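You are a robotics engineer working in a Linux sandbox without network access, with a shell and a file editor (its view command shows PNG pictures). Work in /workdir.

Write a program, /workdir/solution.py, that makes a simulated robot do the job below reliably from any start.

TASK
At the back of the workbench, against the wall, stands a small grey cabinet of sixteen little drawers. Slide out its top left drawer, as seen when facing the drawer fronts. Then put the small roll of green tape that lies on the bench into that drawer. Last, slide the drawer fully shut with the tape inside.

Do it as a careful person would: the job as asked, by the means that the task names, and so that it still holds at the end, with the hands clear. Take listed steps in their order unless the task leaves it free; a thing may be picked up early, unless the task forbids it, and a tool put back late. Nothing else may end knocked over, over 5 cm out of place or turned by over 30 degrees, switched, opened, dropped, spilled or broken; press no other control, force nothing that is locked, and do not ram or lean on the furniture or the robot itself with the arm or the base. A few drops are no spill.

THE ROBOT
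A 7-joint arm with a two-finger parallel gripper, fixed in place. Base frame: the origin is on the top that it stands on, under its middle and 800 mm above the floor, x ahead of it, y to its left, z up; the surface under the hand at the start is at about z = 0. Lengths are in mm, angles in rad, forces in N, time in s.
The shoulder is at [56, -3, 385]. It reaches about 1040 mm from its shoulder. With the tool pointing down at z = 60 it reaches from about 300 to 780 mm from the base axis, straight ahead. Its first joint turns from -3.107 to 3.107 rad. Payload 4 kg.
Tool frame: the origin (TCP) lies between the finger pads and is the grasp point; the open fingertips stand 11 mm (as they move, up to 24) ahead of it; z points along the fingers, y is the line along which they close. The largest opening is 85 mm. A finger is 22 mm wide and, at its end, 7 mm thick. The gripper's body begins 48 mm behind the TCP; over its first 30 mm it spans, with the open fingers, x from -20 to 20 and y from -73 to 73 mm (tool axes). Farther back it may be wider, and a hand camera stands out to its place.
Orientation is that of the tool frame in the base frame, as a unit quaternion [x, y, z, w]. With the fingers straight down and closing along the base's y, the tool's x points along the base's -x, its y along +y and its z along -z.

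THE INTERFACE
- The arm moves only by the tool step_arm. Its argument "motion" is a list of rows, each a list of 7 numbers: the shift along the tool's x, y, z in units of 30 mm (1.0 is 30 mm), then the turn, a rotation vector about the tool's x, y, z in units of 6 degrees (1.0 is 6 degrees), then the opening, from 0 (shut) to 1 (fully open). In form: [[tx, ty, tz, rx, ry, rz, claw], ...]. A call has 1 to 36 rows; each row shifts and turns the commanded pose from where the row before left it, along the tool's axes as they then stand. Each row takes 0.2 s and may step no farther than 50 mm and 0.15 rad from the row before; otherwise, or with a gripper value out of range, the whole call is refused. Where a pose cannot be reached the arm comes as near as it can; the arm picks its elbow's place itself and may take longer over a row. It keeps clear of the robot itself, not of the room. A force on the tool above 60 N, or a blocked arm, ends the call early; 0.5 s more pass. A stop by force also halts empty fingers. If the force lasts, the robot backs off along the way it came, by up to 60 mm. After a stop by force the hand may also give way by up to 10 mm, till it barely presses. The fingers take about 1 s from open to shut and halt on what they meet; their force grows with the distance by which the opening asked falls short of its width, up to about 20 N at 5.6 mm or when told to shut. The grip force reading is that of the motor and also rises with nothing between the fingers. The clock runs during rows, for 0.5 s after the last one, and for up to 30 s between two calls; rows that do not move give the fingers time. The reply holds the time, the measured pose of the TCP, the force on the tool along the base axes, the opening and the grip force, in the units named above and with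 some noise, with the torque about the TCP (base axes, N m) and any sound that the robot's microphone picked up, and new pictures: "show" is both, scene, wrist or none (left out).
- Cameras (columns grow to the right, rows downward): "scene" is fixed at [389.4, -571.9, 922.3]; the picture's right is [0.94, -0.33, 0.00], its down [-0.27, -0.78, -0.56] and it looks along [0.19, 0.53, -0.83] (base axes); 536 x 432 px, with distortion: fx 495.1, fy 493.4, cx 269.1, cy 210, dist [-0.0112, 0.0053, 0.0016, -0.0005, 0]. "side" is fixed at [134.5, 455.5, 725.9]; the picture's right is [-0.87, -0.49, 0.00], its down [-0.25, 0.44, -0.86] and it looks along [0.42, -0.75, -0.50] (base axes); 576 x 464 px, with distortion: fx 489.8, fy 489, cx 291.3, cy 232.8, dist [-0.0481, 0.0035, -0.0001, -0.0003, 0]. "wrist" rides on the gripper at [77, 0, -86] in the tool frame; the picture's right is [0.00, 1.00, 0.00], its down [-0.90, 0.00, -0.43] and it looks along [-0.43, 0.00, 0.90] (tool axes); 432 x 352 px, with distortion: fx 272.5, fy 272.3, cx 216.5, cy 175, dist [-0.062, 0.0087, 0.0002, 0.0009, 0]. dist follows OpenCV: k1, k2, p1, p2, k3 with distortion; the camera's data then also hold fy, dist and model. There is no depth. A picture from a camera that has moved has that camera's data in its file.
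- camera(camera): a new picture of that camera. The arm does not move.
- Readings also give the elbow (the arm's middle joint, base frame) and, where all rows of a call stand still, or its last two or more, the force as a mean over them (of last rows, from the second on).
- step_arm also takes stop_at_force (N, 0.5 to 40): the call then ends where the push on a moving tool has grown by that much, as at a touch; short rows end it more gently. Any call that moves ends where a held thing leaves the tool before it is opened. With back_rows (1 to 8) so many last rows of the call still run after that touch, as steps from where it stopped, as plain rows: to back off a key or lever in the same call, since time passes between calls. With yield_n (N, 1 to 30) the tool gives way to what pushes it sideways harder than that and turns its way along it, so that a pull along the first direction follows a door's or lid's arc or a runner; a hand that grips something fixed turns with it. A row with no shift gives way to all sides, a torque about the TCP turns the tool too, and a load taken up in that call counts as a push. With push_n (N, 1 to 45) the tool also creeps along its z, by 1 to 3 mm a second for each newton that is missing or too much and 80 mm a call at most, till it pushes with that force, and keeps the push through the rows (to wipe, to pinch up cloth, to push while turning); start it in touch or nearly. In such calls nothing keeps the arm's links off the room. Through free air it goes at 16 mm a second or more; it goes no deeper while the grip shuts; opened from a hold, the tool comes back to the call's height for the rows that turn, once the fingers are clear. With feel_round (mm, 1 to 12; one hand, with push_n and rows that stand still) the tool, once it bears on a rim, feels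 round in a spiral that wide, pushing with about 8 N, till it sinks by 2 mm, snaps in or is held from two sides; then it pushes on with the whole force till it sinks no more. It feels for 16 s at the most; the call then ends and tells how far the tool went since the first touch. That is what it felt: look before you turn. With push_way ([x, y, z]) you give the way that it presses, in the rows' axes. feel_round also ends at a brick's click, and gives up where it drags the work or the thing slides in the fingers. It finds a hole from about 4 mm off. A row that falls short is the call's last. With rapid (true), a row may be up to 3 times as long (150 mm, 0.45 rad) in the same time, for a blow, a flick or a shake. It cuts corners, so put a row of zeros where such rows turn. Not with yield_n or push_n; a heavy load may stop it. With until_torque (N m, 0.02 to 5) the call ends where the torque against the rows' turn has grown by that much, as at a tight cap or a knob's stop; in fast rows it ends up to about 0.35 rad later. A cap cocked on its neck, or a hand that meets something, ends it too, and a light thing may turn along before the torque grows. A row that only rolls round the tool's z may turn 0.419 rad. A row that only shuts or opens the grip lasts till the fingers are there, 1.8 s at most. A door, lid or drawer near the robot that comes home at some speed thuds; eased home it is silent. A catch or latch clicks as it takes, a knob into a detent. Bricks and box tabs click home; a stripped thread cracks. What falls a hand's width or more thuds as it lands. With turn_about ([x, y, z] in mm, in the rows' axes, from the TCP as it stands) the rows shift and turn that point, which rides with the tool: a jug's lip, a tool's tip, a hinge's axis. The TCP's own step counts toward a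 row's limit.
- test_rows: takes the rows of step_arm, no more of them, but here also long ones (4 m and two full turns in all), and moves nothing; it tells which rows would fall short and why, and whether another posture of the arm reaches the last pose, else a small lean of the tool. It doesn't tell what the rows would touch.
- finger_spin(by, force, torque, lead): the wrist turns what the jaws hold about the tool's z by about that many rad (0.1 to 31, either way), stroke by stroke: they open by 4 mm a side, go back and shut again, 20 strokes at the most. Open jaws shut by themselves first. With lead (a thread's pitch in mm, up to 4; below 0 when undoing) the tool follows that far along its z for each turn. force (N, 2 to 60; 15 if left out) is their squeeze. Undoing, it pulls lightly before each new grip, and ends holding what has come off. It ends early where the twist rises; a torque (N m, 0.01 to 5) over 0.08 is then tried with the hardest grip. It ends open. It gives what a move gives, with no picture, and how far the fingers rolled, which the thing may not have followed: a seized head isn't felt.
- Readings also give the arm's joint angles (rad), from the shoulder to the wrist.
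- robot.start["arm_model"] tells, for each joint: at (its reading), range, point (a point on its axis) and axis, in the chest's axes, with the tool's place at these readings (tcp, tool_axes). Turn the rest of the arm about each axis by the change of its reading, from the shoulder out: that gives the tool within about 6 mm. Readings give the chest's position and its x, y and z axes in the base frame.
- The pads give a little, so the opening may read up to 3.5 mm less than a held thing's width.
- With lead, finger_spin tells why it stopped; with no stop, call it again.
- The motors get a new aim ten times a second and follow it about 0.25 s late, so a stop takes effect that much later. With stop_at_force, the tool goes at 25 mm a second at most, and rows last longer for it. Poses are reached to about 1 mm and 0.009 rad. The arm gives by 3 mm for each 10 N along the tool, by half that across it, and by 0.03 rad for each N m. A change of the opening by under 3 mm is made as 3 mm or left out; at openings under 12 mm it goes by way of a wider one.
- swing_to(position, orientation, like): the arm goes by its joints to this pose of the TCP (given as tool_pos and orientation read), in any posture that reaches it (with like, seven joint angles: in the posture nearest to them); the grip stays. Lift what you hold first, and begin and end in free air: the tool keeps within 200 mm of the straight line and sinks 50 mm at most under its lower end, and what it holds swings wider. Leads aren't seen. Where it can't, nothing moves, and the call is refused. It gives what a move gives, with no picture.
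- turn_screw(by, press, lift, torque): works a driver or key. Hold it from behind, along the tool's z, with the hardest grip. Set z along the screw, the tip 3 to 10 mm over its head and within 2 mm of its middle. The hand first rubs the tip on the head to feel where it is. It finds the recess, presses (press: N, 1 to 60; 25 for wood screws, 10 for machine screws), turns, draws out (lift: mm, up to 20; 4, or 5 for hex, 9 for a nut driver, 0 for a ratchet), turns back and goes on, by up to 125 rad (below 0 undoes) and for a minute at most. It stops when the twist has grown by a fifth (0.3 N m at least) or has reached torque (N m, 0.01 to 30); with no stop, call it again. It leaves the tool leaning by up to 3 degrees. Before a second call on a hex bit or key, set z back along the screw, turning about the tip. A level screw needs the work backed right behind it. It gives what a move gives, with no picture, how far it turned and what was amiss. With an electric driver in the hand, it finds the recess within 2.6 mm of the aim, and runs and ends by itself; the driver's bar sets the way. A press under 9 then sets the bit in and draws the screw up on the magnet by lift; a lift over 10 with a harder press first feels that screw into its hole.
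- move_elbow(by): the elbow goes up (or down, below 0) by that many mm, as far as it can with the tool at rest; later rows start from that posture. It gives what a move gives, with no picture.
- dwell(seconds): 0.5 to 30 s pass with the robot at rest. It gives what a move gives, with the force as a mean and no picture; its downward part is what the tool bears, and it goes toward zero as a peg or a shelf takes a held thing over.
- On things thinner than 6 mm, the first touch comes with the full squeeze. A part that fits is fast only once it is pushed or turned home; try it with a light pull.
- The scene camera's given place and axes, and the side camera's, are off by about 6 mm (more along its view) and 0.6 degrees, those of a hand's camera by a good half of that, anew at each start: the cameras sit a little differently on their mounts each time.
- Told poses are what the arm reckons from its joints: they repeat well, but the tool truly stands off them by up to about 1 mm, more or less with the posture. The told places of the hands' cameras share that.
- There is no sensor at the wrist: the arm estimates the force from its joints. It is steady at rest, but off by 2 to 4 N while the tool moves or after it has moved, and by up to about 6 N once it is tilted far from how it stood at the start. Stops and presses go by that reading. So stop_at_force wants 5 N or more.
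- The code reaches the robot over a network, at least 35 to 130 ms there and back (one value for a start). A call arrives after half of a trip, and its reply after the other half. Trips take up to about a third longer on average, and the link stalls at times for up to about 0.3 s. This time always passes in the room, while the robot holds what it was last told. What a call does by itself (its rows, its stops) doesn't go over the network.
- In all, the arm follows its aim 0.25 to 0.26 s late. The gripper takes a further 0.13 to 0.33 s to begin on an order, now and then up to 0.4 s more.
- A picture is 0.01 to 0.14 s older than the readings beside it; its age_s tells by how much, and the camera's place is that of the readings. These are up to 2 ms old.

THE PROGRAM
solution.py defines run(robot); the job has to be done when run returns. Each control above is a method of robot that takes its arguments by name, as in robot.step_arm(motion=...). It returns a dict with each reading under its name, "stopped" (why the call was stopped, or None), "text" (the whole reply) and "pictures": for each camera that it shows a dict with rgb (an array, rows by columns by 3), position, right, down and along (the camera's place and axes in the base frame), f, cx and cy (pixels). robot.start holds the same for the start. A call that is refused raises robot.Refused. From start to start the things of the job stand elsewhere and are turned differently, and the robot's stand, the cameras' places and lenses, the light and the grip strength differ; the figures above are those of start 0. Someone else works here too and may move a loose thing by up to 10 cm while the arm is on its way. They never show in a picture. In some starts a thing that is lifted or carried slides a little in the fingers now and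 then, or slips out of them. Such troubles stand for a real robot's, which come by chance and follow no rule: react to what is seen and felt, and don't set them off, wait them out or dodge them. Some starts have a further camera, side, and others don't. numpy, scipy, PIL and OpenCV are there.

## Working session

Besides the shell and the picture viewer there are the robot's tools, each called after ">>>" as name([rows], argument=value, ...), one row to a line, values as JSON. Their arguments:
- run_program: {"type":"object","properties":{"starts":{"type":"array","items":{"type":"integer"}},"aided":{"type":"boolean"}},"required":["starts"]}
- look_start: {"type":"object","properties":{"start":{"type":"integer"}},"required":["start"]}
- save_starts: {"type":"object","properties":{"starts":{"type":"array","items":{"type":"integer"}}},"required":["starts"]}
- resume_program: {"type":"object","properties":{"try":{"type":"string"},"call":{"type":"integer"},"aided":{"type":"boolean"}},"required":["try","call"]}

Start 0 reads:
clock: 0.0
tool_pos: [293.8, -352.7, 417.3]
orientation: [0.0, 1.0, 0.0, -0.001]
force: [0.0, 0.0, 0.0]
torque: [0.0, 0.0, 0.0]
finger_gap: 85.1
finger_force: 0.1
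joint angles: [-0.93, 0.278, 0.077, 1.496, -0.021, 1.372, -2.133]
elbow: [124.8, -96.1, 788.9]
chest position: [0.1, 0.0, 384.8]
chest axes: [[1.0, 0.0, 0.0], [0.0, 1.0, 0.0], [0.0, 0.0, 1.0]]
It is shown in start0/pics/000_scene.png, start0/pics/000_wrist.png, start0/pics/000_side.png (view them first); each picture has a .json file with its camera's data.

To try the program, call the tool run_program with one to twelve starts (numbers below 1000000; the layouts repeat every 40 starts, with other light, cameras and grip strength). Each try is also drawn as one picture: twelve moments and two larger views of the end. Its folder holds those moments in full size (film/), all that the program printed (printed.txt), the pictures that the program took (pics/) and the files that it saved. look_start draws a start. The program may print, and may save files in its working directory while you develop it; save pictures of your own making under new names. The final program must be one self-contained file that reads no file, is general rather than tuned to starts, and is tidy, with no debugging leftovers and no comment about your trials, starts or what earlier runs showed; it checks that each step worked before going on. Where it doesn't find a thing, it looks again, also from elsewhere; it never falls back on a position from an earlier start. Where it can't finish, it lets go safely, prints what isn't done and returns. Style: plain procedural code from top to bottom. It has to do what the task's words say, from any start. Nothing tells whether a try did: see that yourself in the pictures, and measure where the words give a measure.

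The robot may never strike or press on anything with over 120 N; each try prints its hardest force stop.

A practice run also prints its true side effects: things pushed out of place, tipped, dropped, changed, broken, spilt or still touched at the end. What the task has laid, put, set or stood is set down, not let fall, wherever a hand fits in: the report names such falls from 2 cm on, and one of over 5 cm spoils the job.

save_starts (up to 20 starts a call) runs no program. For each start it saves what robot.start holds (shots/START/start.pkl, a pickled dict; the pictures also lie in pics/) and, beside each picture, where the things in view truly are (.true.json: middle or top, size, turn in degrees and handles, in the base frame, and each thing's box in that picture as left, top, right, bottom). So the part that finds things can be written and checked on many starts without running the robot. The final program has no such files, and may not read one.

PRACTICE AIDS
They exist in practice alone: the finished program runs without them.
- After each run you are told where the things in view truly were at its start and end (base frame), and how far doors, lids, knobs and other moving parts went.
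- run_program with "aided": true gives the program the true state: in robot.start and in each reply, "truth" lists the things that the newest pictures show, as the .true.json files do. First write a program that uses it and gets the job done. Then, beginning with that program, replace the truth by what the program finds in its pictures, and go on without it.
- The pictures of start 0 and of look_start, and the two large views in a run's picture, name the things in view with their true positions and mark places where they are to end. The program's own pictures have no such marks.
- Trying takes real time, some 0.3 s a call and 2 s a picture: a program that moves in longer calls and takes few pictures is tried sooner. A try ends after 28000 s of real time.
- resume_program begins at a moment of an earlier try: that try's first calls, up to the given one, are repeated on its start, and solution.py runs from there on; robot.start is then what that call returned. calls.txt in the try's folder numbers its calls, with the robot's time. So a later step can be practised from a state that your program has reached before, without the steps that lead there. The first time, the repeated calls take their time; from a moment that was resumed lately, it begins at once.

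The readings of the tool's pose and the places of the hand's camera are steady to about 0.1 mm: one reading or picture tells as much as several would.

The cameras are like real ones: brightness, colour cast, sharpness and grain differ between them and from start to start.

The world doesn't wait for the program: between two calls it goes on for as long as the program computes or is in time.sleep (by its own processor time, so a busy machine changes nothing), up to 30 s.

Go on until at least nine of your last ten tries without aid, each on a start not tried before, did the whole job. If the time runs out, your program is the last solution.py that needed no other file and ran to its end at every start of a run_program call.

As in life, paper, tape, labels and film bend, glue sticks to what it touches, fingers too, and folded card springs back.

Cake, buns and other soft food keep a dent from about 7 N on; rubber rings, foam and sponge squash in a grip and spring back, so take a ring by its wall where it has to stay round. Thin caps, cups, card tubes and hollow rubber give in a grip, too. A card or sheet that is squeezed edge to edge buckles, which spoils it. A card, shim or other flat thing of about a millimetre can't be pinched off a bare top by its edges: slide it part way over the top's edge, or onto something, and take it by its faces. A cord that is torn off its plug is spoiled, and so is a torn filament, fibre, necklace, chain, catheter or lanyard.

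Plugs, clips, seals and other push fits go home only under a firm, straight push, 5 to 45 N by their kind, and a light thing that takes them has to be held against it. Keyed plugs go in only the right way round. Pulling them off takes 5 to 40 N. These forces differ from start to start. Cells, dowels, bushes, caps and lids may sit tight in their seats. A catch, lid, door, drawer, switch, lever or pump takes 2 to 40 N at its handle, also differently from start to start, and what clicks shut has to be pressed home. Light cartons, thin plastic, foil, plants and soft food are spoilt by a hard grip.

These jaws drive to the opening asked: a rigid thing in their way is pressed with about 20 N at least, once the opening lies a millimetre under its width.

```bash
cd /workdir && ls -laR . | head -50 && cat start0/pics/*.json && nproc && free -g && python3 -c "import cv2, scipy, numpy; print(cv2.__version__, scipy.__version__, numpy.__version__)"
```

```text
.:
total 16
drwxr-xr-x  4 agent agent 4096 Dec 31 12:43 .
drwxr-xr-x 22 root  root  4096 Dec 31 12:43 ..
drwxr-xr-x  2 agent agent 4096 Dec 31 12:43 pics
drwxr-xr-x  3 agent agent 4096 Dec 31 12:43 start0

./pics:
total 8
drwxr-xr-x 2 agent agent 4096 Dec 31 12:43 .
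drwxr-xr-x 4 agent agent 4096 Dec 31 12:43 ..

./start0:
total 12
drwxr-xr-x 3 agent agent 4096 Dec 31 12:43 .
drwxr-xr-x 4 agent agent 4096 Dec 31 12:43 ..
drwxr-xr-x 2 agent agent 4096 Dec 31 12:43 pics

./start0/pics:
total 920
drwxr-xr-x 2 agent agent   4096 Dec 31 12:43 .
drwxr-xr-x 3 agent agent   4096 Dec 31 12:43 ..
-rw-r--r-- 1 agent agent    274 Jan  1  1970 000_scene.json
-rw-r--r-- 1 agent agent 304012 Jan  1  1970 000_scene.png
-rw-r--r-- 1 agent agent    276 Jan  1  1970 000_side.json
-rw-r--r-- 1 agent agent 388210 Jan  1  1970 000_side.png
-rw-r--r-- 1 agent agent    271 Jan  1  1970 000_wrist.json
-rw-r--r-- 1 agent agent 224309 Jan  1  1970 000_wrist.png
{"position": [389.4, -571.9, 922.3], "right": [0.9442, -0.3294, 0.0], "down": [-0.2719, -0.7794, -0.5645], "along": [0.1859, 0.533, -0.8255], "f": 495.1, "cx": 269.1, "cy": 210.0, "fy": 493.4, "dist": [-0.0112, 0.0053, 0.0016, -0.0005, 0], "model": "radial", "age_s": 0.038}{"position": [134.5, 455.5, 725.9], "right": [-0.8726, -0.4885, 0.0], "down": [-0.2463, 0.4399, -0.8636], "along": [0.4219, -0.7536, -0.5041], "f": 489.8, "cx": 291.3, "cy": 232.8, "fy": 489.0, "dist": [-0.0481, 0.0035, -0.0001, -0.0003, 0], "model": "radial", "age_s": 0.041}{"position": [217.2, -353.0, 504.2], "right": [0.0014, 1.0, 0.0001], "down": [0.9029, -0.0013, 0.4298], "along": [0.4298, -0.0006, -0.9029], "f": 272.5, "cx": 216.5, "cy": 175.0, "fy": 272.3, "dist": [-0.062, 0.0087, 0.0002, 0.0009, 0], "model": "radial", "age_s": 0.037}2
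               total        used        free      shared  buff/cache   available
Mem:               3           0           3           0           0           3
Swap:              0           0           0
4.12.0 1.16.1 2.3.5
```

View /workdir/start0/pics/000_scene.png

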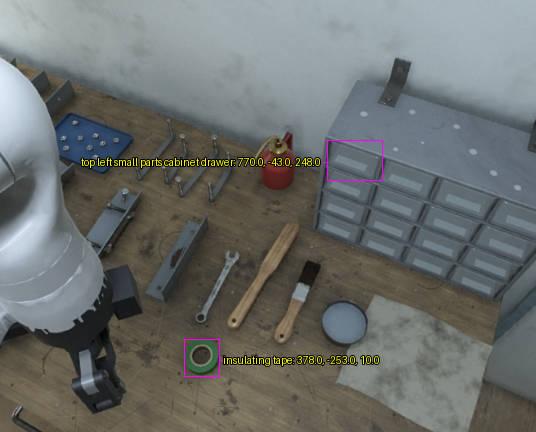

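View /workdir/start0/pics/000_wrist.png

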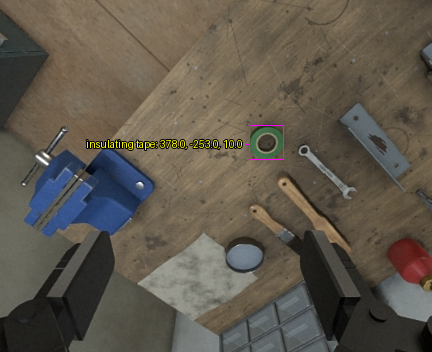

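View /workdir/start0/pics/000_side.png

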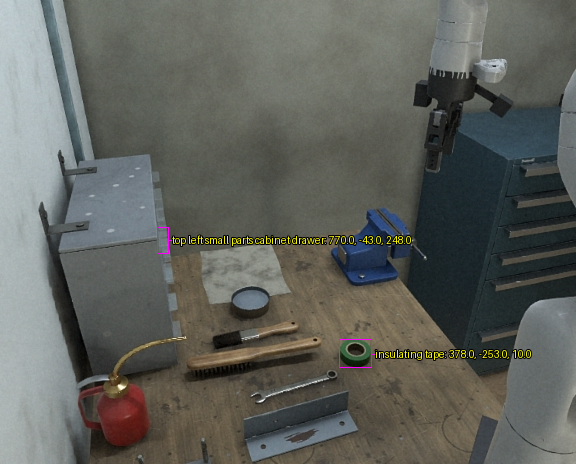

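>>> save_starts(starts=[0,1,2,3,4,5,6,7,8,9,10,11,12,13,14,15,16,17,18,19])

```text
shots/0: start.pkl, pics/000_scene.true.json, pics/000_wrist.true.json, pics/000_side.true.json
shots/1: start.pkl, pics/000_scene.true.json, pics/000_wrist.true.json, pics/000_side.true.json
shots/2: start.pkl, pics/000_scene.true.json, pics/000_wrist.true.json, pics/000_side.true.json
shots/3: start.pkl, pics/000_scene.true.json, pics/000_wrist.true.json, pics/000_side.true.json
shots/4: start.pkl, pics/000_scene.true.json, pics/000_wrist.true.json, pics/000_side.true.json
shots/5: start.pkl, pics/000_scene.true.json, pics/000_wrist.true.json, pics/000_side.true.json
shots/6: start.pkl, pics/000_scene.true.json, pics/000_wrist.true.json, pics/000_side.true.json
shots/7: start.pkl, pics/000_scene.true.json, pics/000_wrist.true.json, pics/000_side.true.json
shots/8: start.pkl, pics/000_scene.true.json, pics/000_wrist.true.json, pics/000_side.true.json
shots/9: start.pkl, pics/000_scene.true.json, pics/000_wrist.true.json, pics/000_side.true.json
shots/10: start.pkl, pics/000_scene.true.json, pics/000_wrist.true.json, pics/000_side.true.json
shots/11: start.pkl, pics/000_scene.true.json, pics/000_wrist.true.json, pics/000_side.true.json
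shots/12: start.pkl, pics/000_scene.true.json, pics/000_wrist.true.json, pics/000_side.true.json
shots/13: start.pkl, pics/000_scene.true.json, pics/000_wrist.true.json, pics/000_side.true.json
shots/14: start.pkl, pics/000_scene.true.json, pics/000_wrist.true.json, pics/000_side.true.json
shots/15: start.pkl, pics/000_scene.true.json, pics/000_wrist.true.json, pics/000_side.true.json
shots/16: start.pkl, pics/000_scene.true.json, pics/000_wrist.true.json, pics/000_side.true.json
shots/17: start.pkl, pics/000_scene.true.json, pics/000_wrist.true.json, pics/000_side.true.json
shots/18: start.pkl, pics/000_scene.true.json, pics/000_wrist.true.json, pics/000_side.true.json
shots/19: start.pkl, pics/000_scene.true.json, pics/000_wrist.true.json, pics/000_side.true.json
```

```bash
cd /workdir && ls -la shots/0 shots/0/pics && for c in scene wrist side; do cat shots/0/pics/000_$c.true.json; echo; done; python3 -c "
import pickle
d=pickle.load(open('shots/0/start.pkl','rb'))
for k,v in d.items():
    if k!='pictures': print(k,':',v)
for k,v in d['pictures'].items():
    print(k,{a:(b if a!='rgb' else (b.shape,b.dtype)) for a,b in v.items()})
"
```

```text
shots/0:
total 1924
drwxr-xr-x  3 agent agent    4096 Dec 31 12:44 .
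drwxr-xr-x 22 agent agent    4096 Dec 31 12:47 ..
drwxr-xr-x  2 agent agent    4096 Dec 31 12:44 pics
-rw-r--r--  1 agent agent 1956019 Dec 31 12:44 start.pkl

shots/0/pics:
total 972
drwxr-xr-x 2 agent agent   4096 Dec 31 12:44 .
drwxr-xr-x 3 agent agent   4096 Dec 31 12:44 ..
-rw-r--r-- 1 agent agent    274 Jan  1  1970 000_scene.json
-rw-r--r-- 1 agent agent 312978 Jan  1  1970 000_scene.png
-rw-r--r-- 1 agent agent    433 Jan  1  1970 000_scene.true.json
-rw-r--r-- 1 agent agent    276 Jan  1  1970 000_side.json
-rw-r--r-- 1 agent agent 409778 Jan  1  1970 000_side.png
-rw-r--r-- 1 agent agent    433 Jan  1  1970 000_side.true.json
-rw-r--r-- 1 agent agent    271 Jan  1  1970 000_wrist.json
-rw-r--r-- 1 agent agent 232595 Jan  1  1970 000_wrist.png
-rw-r--r-- 1 agent agent    404 Jan  1  1970 000_wrist.true.json
{"time_s": 0.0, "things": [{"name": "top left small parts cabinet drawer", "centre": [770.0, -43.0, 248.0], "handles": [[711.0, -101.0, 263.0]], "moves": "slides", "axis": [-0.71, -0.71, 0.0], "now": 0.0, "shut_open": [0.0, 125.0], "box": [327, 140, 382, 180]}, {"name": "insulating tape", "centre": [378.0, -253.0, 10.0], "size": [62.0, 62.0, 19.0], "yaw": 126.0, "tilt": 0, "foot_top_z": [0.0, 19.0], "box": [184, 339, 219, 376]}]}
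{"time_s": 0.0, "things": [{"name": "top left small parts cabinet drawer", "centre": [770.0, -43.0, 248.0], "handles": [[711.0, -101.0, 263.0]], "moves": "slides", "axis": [-0.71, -0.71, 0.0], "now": 0.0, "shut_open": [0.0, 125.0]}, {"name": "insulating tape", "centre": [378.0, -253.0, 10.0], "size": [62.0, 62.0, 19.0], "yaw": 126.0, "tilt": 0, "foot_top_z": [0.0, 19.0], "box": [249, 125, 283, 159]}]}
{"time_s": 0.0, "things": [{"name": "top left small parts cabinet drawer", "centre": [770.0, -43.0, 248.0], "handles": [[711.0, -101.0, 263.0]], "moves": "slides", "axis": [-0.71, -0.71, 0.0], "now": 0.0, "shut_open": [0.0, 125.0], "box": [157, 227, 168, 253]}, {"name": "insulating tape", "centre": [378.0, -253.0, 10.0], "size": [62.0, 62.0, 19.0], "yaw": 126.0, "tilt": 0, "foot_top_z": [0.0, 19.0], "box": [339, 339, 371, 367]}]}
stopped : None
text : clock: 0.0
tool_pos: [293.8, -352.7, 417.3]
orientation: [0.0, 1.0, 0.0, -0.001]
force: [0.0, 0.0, 0.0]
torque: [0.0, 0.0, 0.0]
finger_gap: 85.1
finger_force: 0.1
joint angles: [-0.93, 0.278, 0.077, 1.496, -0.021, 1.372, -2.133]
elbow: [124.8, -96.1, 788.9]
chest position: [0.1, 0.0, 384.8]
chest axes: [[1.0, 0.0, 0.0], [0.0, 1.0, 0.0], [0.0, 0.0, 1.0]]
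clock : 0.0
tool_pos : [293.8, -352.7, 417.3]
orientation : [0.0, 1.0, 0.0, -0.001]
force : [0.0, 0.0, 0.0]
torque : [0.0, 0.0, 0.0]
finger_gap : 85.1
finger_force : 0.1
joint angles : [-0.93, 0.278, 0.077, 1.496, -0.021, 1.372, -2.133]
elbow : [124.8, -96.1, 788.9]
chest position : [0.1, 0.0, 384.8]
chest axes : [[1.0, 0.0, 0.0], [0.0, 1.0, 0.0], [0.0, 0.0, 1.0]]
arm_model : {'at': [-0.93078, 0.27681, 0.07732, 1.49522, -0.02077, 1.37183, -2.13262], 'range': [[-3.05433, 3.05433], [-2.19911, 2.19911], [-3.05433, 3.05433], [0.03491, 2.53073], [-3.05433, 3.05433], [-2.04204, 2.04204], [-3.05433, 3.05433]], 'point': [[60.0, 0.0, -128.3], [55.7, -3.2, 0.0], [84.9, -53.1, 202.4], [124.6, -95.9, 404.6], [238.7, -265.4, 363.0], [294.1, -353.1, 341.9], [294.0, -352.9, 174.5]], 'axis': [[0.0, 0.0, 1.0], [0.8021, 0.5971, 0.0], [-0.1632, 0.2193, -0.9619], [0.8441, 0.5358, -0.0211], [-0.5216, 0.8296, 0.1991], [0.8465, 0.5324, -0.0008], [0.0015, -0.0008, 1.0]], 'slides': [False, False, False, False, False, False, False], 'tcp': [293.8, -352.8, 32.4], 'tool_axes': [[-1.0, 0.0003, 0.0015], [0.0003, 1.0, 0.0009], [-0.0015, 0.0008, -1.0]]}
scene {'position': array([ 389.4, -571.9,  922.3]), 'right': array([ 0.9442, -0.3294,  0.    ]), 'down': array([-0.2719, -0.7794, -0.5645]), 'along': array([ 0.1859,  0.533 , -0.8255]), 'f': 495.1, 'cx': 269.1, 'cy': 210.0, 'fy': 493.4, 'dist': array([-0.0112,  0.0053,  0.0016, -0.0005,  0.    ]), 'model': 'radial', 'age_s': 0.038, 'rgb': ((432, 536, 3), dtype('uint8'))}
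wrist {'position': array([ 217.2, -353. ,  504.2]), 'right': array([1.4e-03, 1.0e+00, 1.0e-04]), 'down': array([ 0.9029, -0.0013,  0.4298]), 'along': array([ 4.298e-01, -6.000e-04, -9.029e-01]), 'f': 272.5, 'cx': 216.5, 'cy': 175.0, 'fy': 272.3, 'dist': array([-0.062 ,  0.0087,  0.0002,  0.0009,  0.    ]), 'model': 'radial', 'age_s': 0.037, 'rgb': ((352, 432, 3), dtype('uint8'))}
side {'position': array([134.5, 455.5, 725.9]), 'right': array([-0.8726, -0.4885,  0.    ]), 'down': array([-0.2463,  0.4399, -0.8636]), 'along': array([ 0.4219, -0.7536, -0.5041]), 'f': 489.8, 'cx': 291.3, 'cy': 232.8, 'fy': 489.0, 'dist': array([-0.0481,  0.0035, -0.0001, -0.0003,  0.    ]), 'model': 'radial', 'age_s': 0.041, 'rgb': ((464, 576, 3), dtype('uint8'))}
```

```bash
cd /workdir && cat > summ.py <<'E'
import pickle,json,glob,os,sys
import numpy as np
from PIL import Image
ids=sorted(int(x) for x in os.listdir('shots'))
for i in ids:
    d=pickle.load(open(f'shots/{i}/start.pkl','rb'))
    t=json.load(open(f'shots/{i}/pics/000_scene.true.json'))['things']
    dr=[x for x in t if 'drawer' in x['name']][0]; tp=[x for x in t if 'tape' in x['name']][0]
    h=np.array(dr['handles'][0]); a=np.array(dr['axis'])
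    rel=np.array(tp['centre'])-h
    l=np.array([a[1],-a[0],0])
    print(i,list(d['pictures']),d['tool_pos'],'H',h,'r%.0f'%np.hypot(*h[:2]),'ang %.0f'%np.degrees(np.arctan2(-a[1],-a[0])),'c',np.array(dr['centre'])-h,dr['shut_open'],'T',tp['centre'],tp['size'],tp['tilt'],'rel %.0f %.0f'%(rel@a,rel@l),len(t), d['pictures']['scene']['position'])
E
python3 summ.py
python3 -c "
from PIL import Image
for cam in ['scene','wrist']:
  for k in range(2):
    ims=[Image.open(f'shots/{i}/pics/000_{cam}.png') for i in range(k*10,k*10+9)]
    print([im.size for im in ims])
    w,h=max(im.size[0] for im in ims),max(im.size[1] for im in ims)
    M=Image.new('RGB',(w*3,h*3))
    for j,im in enumerate(ims): M.paste(im,(j%3*w,j//3*h))
    M.save(f'/tmp/m_{cam}{k}.png')
"
```

```text
0 ['scene', 'wrist', 'side'] [293.8, -352.7, 417.3] H [ 711. -101.  263.] r718 ang 45 c [ 59.  58. -15.] [0.0, 125.0] T [378.0, -253.0, 10.0] [62.0, 62.0, 19.0] 0 rel 344 129 2 [ 389.4 -571.9  922.3]
1 ['scene', 'wrist', 'side'] [355.9, -237.8, 503.2] H [640. -31. 263.] r641 ang 45 c [ 59.  59. -15.] [0.0, 125.0] T [233.0, -257.0, 10.0] [62.0, 62.0, 19.0] 0 rel 449 129 3 [ 184.3 -772.5  737.8]
2 ['scene', 'wrist', 'side'] [216.1, -404.8, 420.2] H [ 746. -137.  263.] r758 ang 45 c [ 59.  59. -15.] [0.0, 125.0] T [250.0, -294.0, 10.0] [62.0, 62.0, 19.0] 0 rel 464 241 2 [ 797.8 -516.4  988.5]
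3 ['scene', 'wrist', 'side'] [318.7, -316.4, 414.1] H [676. -66. 263.] r679 ang 45 c [ 58.  58. -15.] [0.0, 125.0] T [163.0, -259.0, 10.0] [62.0, 62.0, 19.0] 0 rel 501 227 3 [ 574.  -674.8  926. ]
4 ['scene', 'wrist', 'side'] [-64.0, -371.0, 444.9] H [ 431. -524.  263.] r678 ang -0 c [ 83.   0. -15.] [0.0, 125.0] T [3.0, -357.0, 10.0] [62.0, 62.0, 19.0] 0 rel 428 167 3 [-788.9 -345.   921.3]
5 ['scene', 'wrist', 'side'] [451.4, 87.9, 400.8] H [ 746. -137.  263.] r758 ang 45 c [ 59.  59. -15.] [0.0, 125.0] T [154.0, -229.0, 10.0] [62.0, 62.0, 19.0] 0 rel 486 355 16 [ 890.6 -707.7 1285.6]
6 ['scene', 'wrist', 'side'] [257.2, 274.5, 484.8] H [224. 431. 263.] r486 ang 90 c [  0.  83. -15.] [0.0, 125.0] T [-169.0, -74.0, 10.0] [62.0, 62.0, 19.0] 0 rel 505 393 8 [-718.9   79.   807.4]
7 ['scene', 'wrist', 'side'] [497.8, 218.8, 425.2] H [676. -66. 263.] r679 ang 45 c [ 58.  58. -15.] [0.0, 125.0] T [182.0, -219.0, 10.0] [62.0, 62.0, 19.0] 0 rel 459 242 14 [ 239.5 -823.6  733.1]
8 ['scene', 'wrist', 'side'] [148.5, -345.2, 480.5] H [ 431. -624.  263.] r758 ang -0 c [ 83.   0. -15.] [0.0, 125.0] T [3.0, -267.0, 10.0] [62.0, 62.0, 19.0] 0 rel 428 357 3 [392.6 254.7 920. ]
9 ['scene', 'wrist', 'side'] [28.3, 375.1, 476.0] H [137. 746. 263.] r758 ang 135 c [-59.  59. -15.] [0.0, 125.0] T [277.0, 255.0, 10.0] [62.0, 62.0, 19.0] 0 rel 448 249 6 [835.4 206.1 743.3]
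10 ['scene', 'wrist', 'side'] [439.8, 182.2, 413.6] H [ 711. -102.  263.] r718 ang 45 c [ 59.  59. -15.] [0.0, 125.0] T [349.0, -253.0, 10.0] [62.0, 62.0, 19.0] 0 rel 364 150 16 [ -19.2 -525.4  762.2]
11 ['scene', 'wrist', 'side'] [139.3, -55.1, 340.5] H [ 888. -278.  263.] r930 ang 45 c [ 58.  58. -15.] [0.0, 125.0] T [286.0, -262.0, 10.0] [62.0, 62.0, 19.0] 0 rel 416 439 12 [ 469.2 -748.2  986.2]
12 ['scene', 'wrist', 'side'] [476.1, -219.4, 413.9] H [ 711. -102.  263.] r718 ang 45 c [ 59.  59. -15.] [0.0, 125.0] T [192.0, -315.0, 10.0] [62.0, 62.0, 19.0] 0 rel 520 217 10 [-375.1 -750.8 1035.8]
13 ['scene', 'wrist', 'side'] [429.6, 163.1, 503.4] H [ 711. -102.  263.] r718 ang 45 c [ 59.  59. -15.] [0.0, 125.0] T [238.0, -292.0, 10.0] [62.0, 62.0, 19.0] 0 rel 471 201 4 [ -12.6 -384.3  984.8]
14 ['scene', 'wrist', 'side'] [60.5, -456.0, 404.0] H [ 431. -524.  263.] r678 ang -0 c [ 83.   0. -15.] [0.0, 125.0] T [64.0, -261.0, 10.0] [62.0, 62.0, 19.0] 0 rel 367 263 5 [462.3 413.  682.3]
15 ['scene', 'wrist', 'side'] [24.9, -375.3, 480.8] H [ 431. -725.  263.] r843 ang -0 c [ 83.   0. -15.] [0.0, 125.0] T [-7.0, -429.0, 10.0] [62.0, 62.0, 19.0] 0 rel 438 296 3 [417.5  96.9 916.3]
16 ['scene', 'wrist', 'side'] [459.2, 35.2, 417.1] H [676. -66. 263.] r679 ang 45 c [ 58.  58. -15.] [0.0, 125.0] T [344.0, -250.0, 10.0] [62.0, 62.0, 19.0] 0 rel 366 105 16 [ 304.9 -735.6  744.8]
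17 ['scene', 'wrist', 'side'] [272.7, -370.3, 431.0] H [ 431. -575.  263.] r719 ang -0 c [ 83.   0. -15.] [0.0, 125.0] T [-2.0, -373.0, 10.0] [62.0, 62.0, 19.0] 0 rel 433 202 10 [-769.4 -144.5  920.3]
18 ['scene', 'wrist', 'side'] [153.3, 343.7, 492.7] H [137. 746. 263.] r758 ang 135 c [-59.  59. -15.] [0.0, 125.0] T [190.0, 310.0, 10.0] [62.0, 62.0, 19.0] 0 rel 347 272 3 [1033.5   38.4  876.6]
19 ['scene', 'wrist', 'side'] [333.2, 316.8, 440.8] H [137. 746. 263.] r758 ang 135 c [-59.  59. -15.] [0.0, 125.0] T [265.0, 230.0, 10.0] [62.0, 62.0, 19.0] 0 rel 457 275 3 [624.9 -34.1 840.6]
[(536, 432), (536, 432), (536, 432), (536, 432), (536, 432), (536, 432), (536, 432), (536, 432), (536, 432)]
[(536, 432), (536, 432), (536, 432), (536, 432), (536, 432), (536, 432), (536, 432), (536, 432), (536, 432)]
[(432, 352), (432, 352), (432, 352), (432, 352), (432, 352), (432, 352), (432, 352), (432, 352), (432, 352)]
[(432, 352), (432, 352), (432, 352), (432, 352), (432, 352), (432, 352), (432, 352), (432, 352), (432, 352)]
```

View /tmp/m_scene0.png

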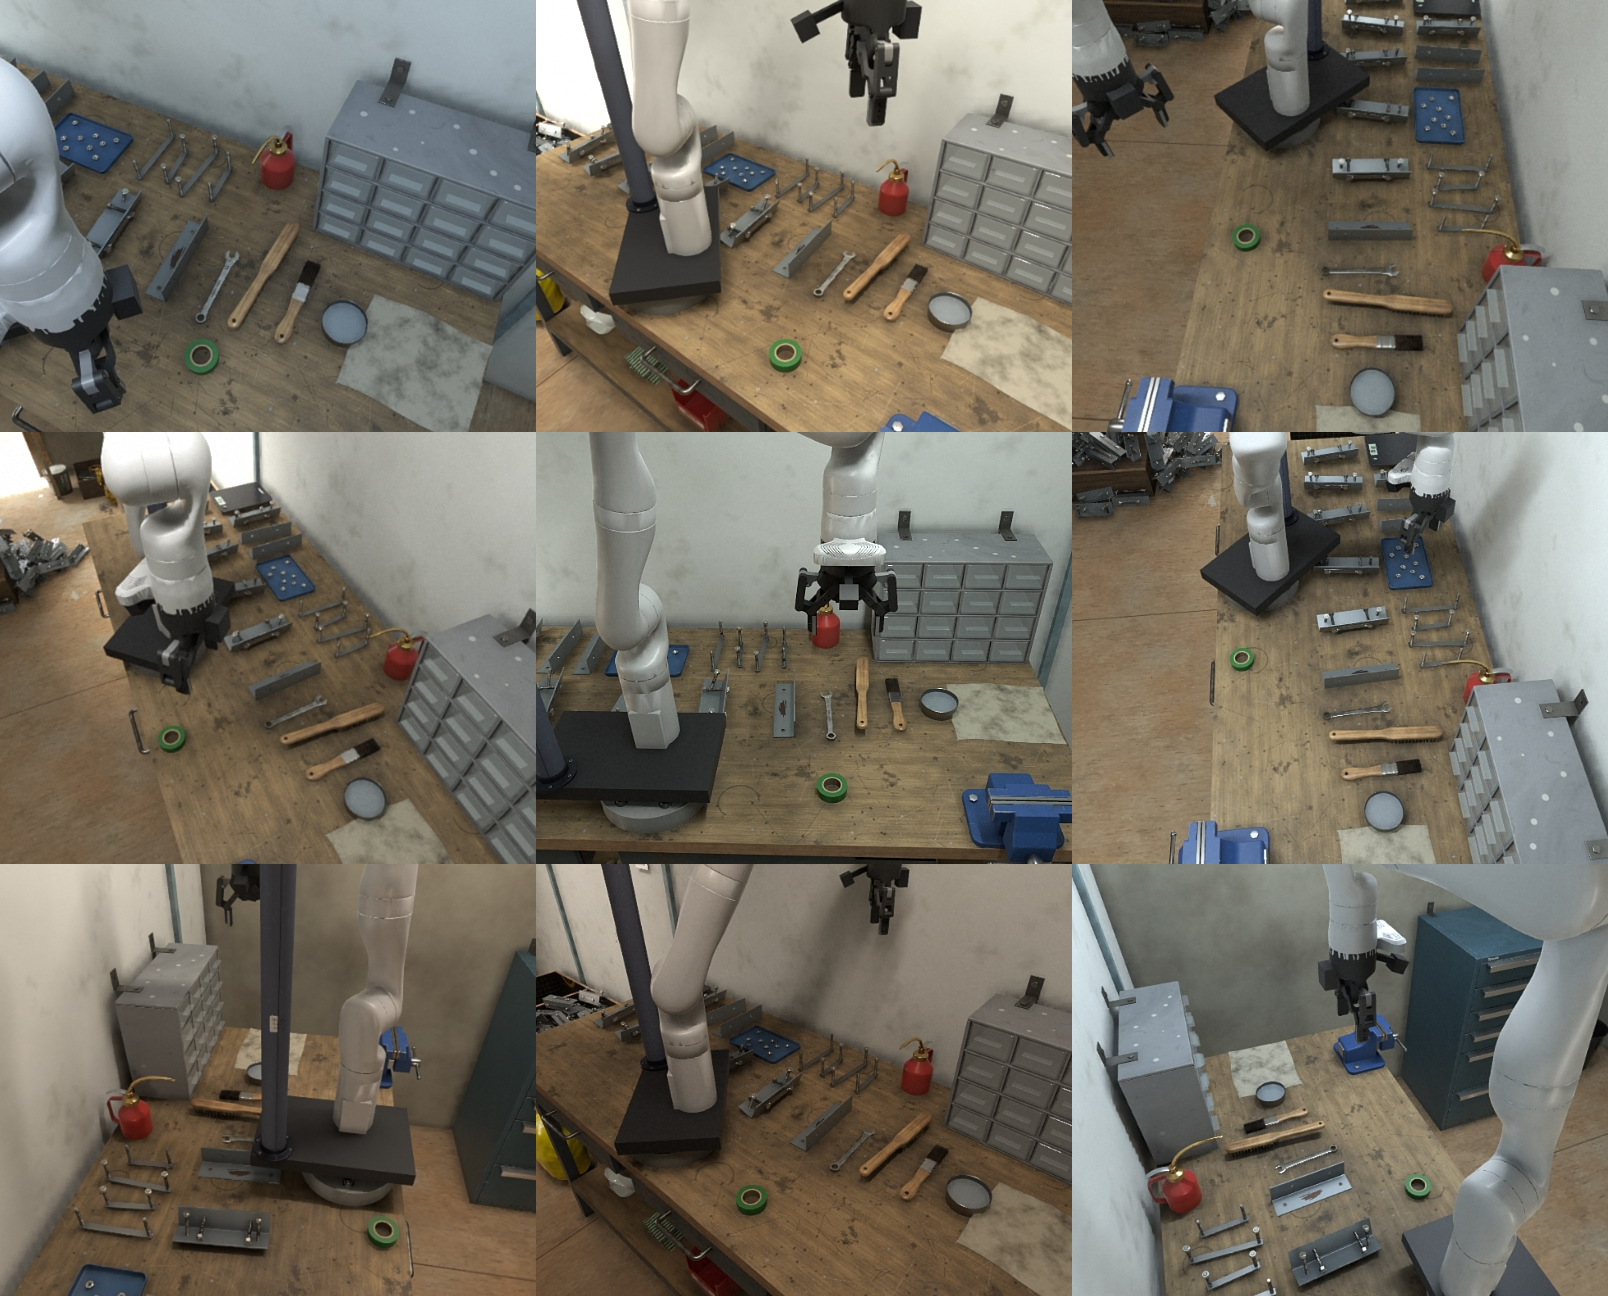

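View /tmp/m_scene1.png

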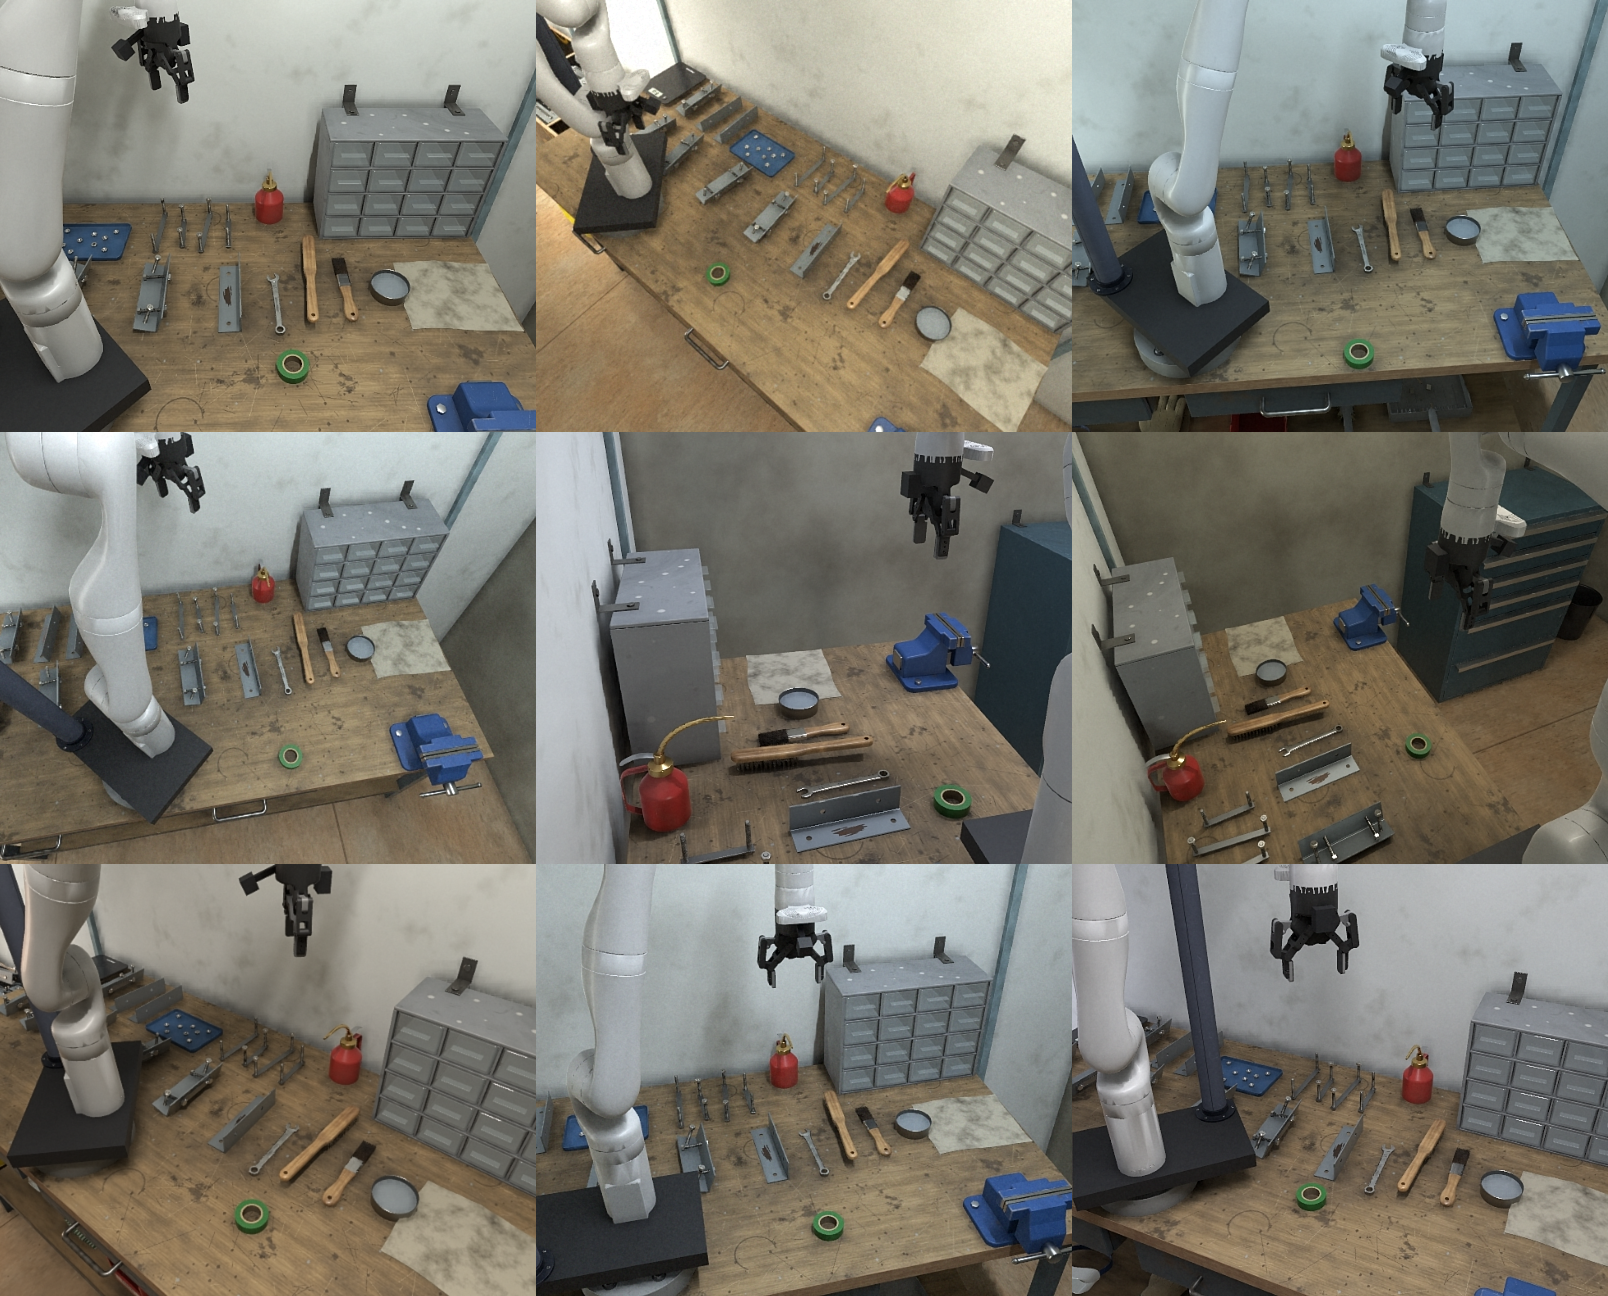

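```bash
cd /workdir && python3 -c "
import json
for i in [10,17,6]:
  for t in json.load(open(f'shots/{i}/pics/000_scene.true.json'))['things']: print(t)
  print()
"
python3 -c "
from PIL import Image
a=Image.open('shots/10/pics/000_scene.png').crop((300,80,520,250)).resize((880,680),Image.LANCZOS)
b=Image.open('shots/2/pics/000_scene.png').crop((360,250,536,432)).resize((704,728),Image.LANCZOS)
M=Image.new('RGB',(1584,728));M.paste(a,(0,0));M.paste(b,(880,0));M.save('/tmp/a.png')
"
```

```text
{'name': 'top left small parts cabinet drawer', 'centre': [770.0, -43.0, 248.0], 'handles': [[711.0, -102.0, 263.0]], 'moves': 'slides', 'axis': [-0.71, -0.71, 0.0], 'now': 0.0, 'shut_open': [0.0, 125.0], 'box': [331, 142, 373, 167]}
{'name': 'insulating tape', 'centre': [349.0, -253.0, 10.0], 'size': [62.0, 62.0, 19.0], 'yaw': -133.0, 'tilt': 0, 'foot_top_z': [0.0, 19.0], 'box': [276, 349, 309, 384]}
{'name': 'top left small parts cabinet drawer inside', 'top': [771.0, -42.0, 231.0], 'size': [83.0, 145.0], 'yaw': -45.0}
{'name': 'M8 nut', 'centre': [410.0, 176.0, 59.0], 'size': [15.0, 13.0, 6.0], 'yaw': 50.0, 'tilt': 0, 'foot_top_z': [56.0, 62.0], 'box': [177, 227, 183, 233]}
{'name': 'M8 nut', 'centre': [432.0, 128.0, 59.0], 'size': [15.0, 13.0, 6.0], 'yaw': 41.0, 'tilt': 0, 'foot_top_z': [56.0, 62.0], 'box': [196, 232, 202, 237]}
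{'name': 'M8 nut', 'centre': [471.0, 250.0, 59.0], 'size': [15.0, 13.0, 6.0], 'yaw': 50.0, 'tilt': 0, 'foot_top_z': [56.0, 62.0]}
{'name': 'M8 nut', 'centre': [541.0, 223.0, 59.0], 'size': [15.0, 13.0, 6.0], 'yaw': 41.0, 'tilt': 0, 'foot_top_z': [56.0, 62.0]}
{'name': 'M8 nut', 'centre': [316.0, 136.0, 57.0], 'size': [15.0, 13.0, 6.0], 'yaw': 49.0, 'tilt': 21, 'foot_top_z': [52.0, 63.0], 'box': [155, 255, 160, 261]}
{'name': 'two-nut short strap', 'centre': [440.0, 213.0, 32.0], 'size': [112.0, 14.0, 63.0], 'yaw': 50.0, 'tilt': 0, 'foot_top_z': [0.0, 63.0], 'box': [178, 204, 187, 249]}
{'name': 'two-nut long strap', 'centre': [486.0, 175.0, 32.0], 'size': [160.0, 14.0, 63.0], 'yaw': 41.0, 'tilt': 0, 'foot_top_z': [0.0, 63.0], 'box': [197, 197, 213, 253]}
{'name': 'bare long strap', 'centre': [402.0, 260.0, 32.0], 'size': [160.0, 14.0, 63.0], 'yaw': 45.0, 'tilt': 0, 'foot_top_z': [0.0, 63.0], 'box': [150, 198, 168, 254]}
{'name': 'bare short strap', 'centre': [525.0, 128.0, 32.0], 'size': [112.0, 14.0, 63.0], 'yaw': 48.0, 'tilt': 0, 'foot_top_z': [0.0, 63.0], 'box': [225, 204, 231, 249]}
{'name': 'M8 nut', 'centre': [274.0, 132.0, 26.0], 'size': [15.0, 13.0, 6.0], 'yaw': 49.0, 'tilt': 91, 'foot_top_z': [19.0, 33.0], 'box': [143, 274, 147, 281]}
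{'name': 'empty oil can', 'centre': [636.0, 84.0, 93.0], 'size': [186.0, 78.0, 186.0], 'yaw': 45.0, 'tilt': 0, 'foot_top_z': [0.0, 186.0], 'handles': [[701.0, 149.0, 60.0]], 'box': [255, 168, 284, 224]}
{'name': 'short strap of the bolted bracket', 'centre': [263.0, 78.0, 26.0], 'size': [112.0, 14.0, 63.0], 'yaw': 49.0, 'tilt': 91, 'foot_top_z': [19.0, 34.0], 'box': [140, 272, 172, 314]}
{'name': 'bolted bracket', 'centre': [265.0, 87.0, 32.0], 'size': [190.0, 50.0, 50.0], 'yaw': 49.0, 'tilt': 21, 'foot_top_z': [0.0, 65.0], 'box': [133, 253, 170, 333]}

{'name': 'top left small parts cabinet drawer', 'centre': [514.0, -575.0, 248.0], 'handles': [[431.0, -575.0, 263.0]], 'moves': 'slides', 'axis': [-1.0, 0.0, 0.0], 'now': 0.0, 'shut_open': [0.0, 125.0], 'box': [309, 130, 344, 156]}
{'name': 'insulating tape', 'centre': [-2.0, -373.0, 10.0], 'size': [62.0, 62.0, 19.0], 'yaw': 58.0, 'tilt': 0, 'foot_top_z': [0.0, 19.0], 'box': [277, 347, 308, 377]}
{'name': 'second left small parts cabinet drawer', 'centre': [514.0, -575.0, 175.0], 'handles': [[431.0, -575.0, 190.0]], 'moves': 'slides', 'axis': [-1.0, 0.0, 0.0], 'now': 0.0, 'shut_open': [0.0, 125.0], 'box': [308, 156, 342, 181]}
{'name': 'M8 nut', 'centre': [396.0, -215.0, 59.0], 'size': [15.0, 13.0, 6.0], 'yaw': -4.0, 'tilt': 0, 'foot_top_z': [56.0, 62.0]}
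{'name': 'scuffed angle', 'centre': [249.0, -295.0, 25.0], 'size': [190.0, 50.0, 50.0], 'yaw': 3.0, 'tilt': 0, 'foot_top_z': [0.0, 50.0], 'box': [214, 248, 253, 320]}
{'name': 'wire brush', 'centre': [290.0, -480.0, 20.0], 'size': [266.0, 30.0, 40.0], 'yaw': -3.0, 'tilt': 0, 'foot_top_z': [0.0, 40.0], 'handles': [[214.0, -476.0, 33.0]], 'box': [288, 226, 322, 295]}
{'name': 'top second small parts cabinet drawer', 'centre': [514.0, -672.0, 248.0], 'handles': [[431.0, -672.0, 263.0]], 'moves': 'slides', 'axis': [-1.0, 0.0, 0.0], 'now': 0.0, 'shut_open': [0.0, 125.0], 'box': [346, 125, 381, 152]}
{'name': '13 mm spanner', 'centre': [230.0, -400.0, 4.0], 'size': [174.0, 30.0, 9.0], 'yaw': 4.0, 'tilt': 1, 'foot_top_z': [-2.0, 9.0], 'handles': [[231.0, -400.0, 4.0]], 'box': [263, 264, 293, 313]}
{'name': 'M8 nut', 'centre': [414.0, -165.0, 59.0], 'size': [15.0, 13.0, 6.0], 'yaw': 5.0, 'tilt': 0, 'foot_top_z': [56.0, 62.0]}
{'name': 'M8 nut', 'centre': [319.0, -127.0, 57.0], 'size': [15.0, 13.0, 6.0], 'yaw': 4.0, 'tilt': 21, 'foot_top_z': [52.0, 63.0], 'box': [153, 260, 160, 266]}

{'name': 'top left small parts cabinet drawer', 'centre': [224.0, 514.0, 248.0], 'handles': [[224.0, 431.0, 263.0]], 'moves': 'slides', 'axis': [0.0, -1.0, 0.0], 'now': 0.0, 'shut_open': [0.0, 125.0], 'box': [178, 130, 194, 164]}
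{'name': 'insulating tape', 'centre': [-169.0, -74.0, 10.0], 'size': [62.0, 62.0, 19.0], 'yaw': 47.0, 'tilt': 0, 'foot_top_z': [0.0, 19.0], 'box': [367, 352, 399, 385]}
{'name': 'top second small parts cabinet drawer', 'centre': [321.0, 514.0, 248.0], 'handles': [[321.0, 431.0, 263.0]], 'moves': 'slides', 'axis': [0.0, -1.0, 0.0], 'now': 0.0, 'shut_open': [0.0, 125.0], 'box': [189, 115, 203, 147]}
{'name': 'top third small parts cabinet drawer', 'centre': [418.0, 514.0, 248.0], 'handles': [[418.0, 431.0, 263.0]], 'moves': 'slides', 'axis': [0.0, -1.0, 0.0], 'now': 0.0, 'shut_open': [0.0, 125.0], 'box': [200, 99, 213, 130]}
{'name': 'second left small parts cabinet drawer', 'centre': [224.0, 514.0, 175.0], 'handles': [[224.0, 431.0, 190.0]], 'moves': 'slides', 'axis': [0.0, -1.0, 0.0], 'now': 0.0, 'shut_open': [0.0, 125.0], 'box': [182, 155, 197, 190]}
{'name': 'second second small parts cabinet drawer', 'centre': [321.0, 514.0, 175.0], 'handles': [[321.0, 431.0, 190.0]], 'moves': 'slides', 'axis': [0.0, -1.0, 0.0], 'now': 0.0, 'shut_open': [0.0, 125.0], 'box': [193, 136, 206, 170]}
{'name': 'second third small parts cabinet drawer', 'centre': [418.0, 514.0, 175.0], 'handles': [[418.0, 431.0, 190.0]], 'moves': 'slides', 'axis': [0.0, -1.0, 0.0], 'now': 0.0, 'shut_open': [0.0, 125.0], 'box': [202, 122, 215, 150]}
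{'name': 'top right small parts cabinet drawer', 'centre': [515.0, 514.0, 248.0], 'handles': [[515.0, 431.0, 263.0]], 'moves': 'slides', 'axis': [0.0, -1.0, 0.0], 'now': 0.0, 'shut_open': [0.0, 125.0], 'box': [209, 86, 221, 116]}
```

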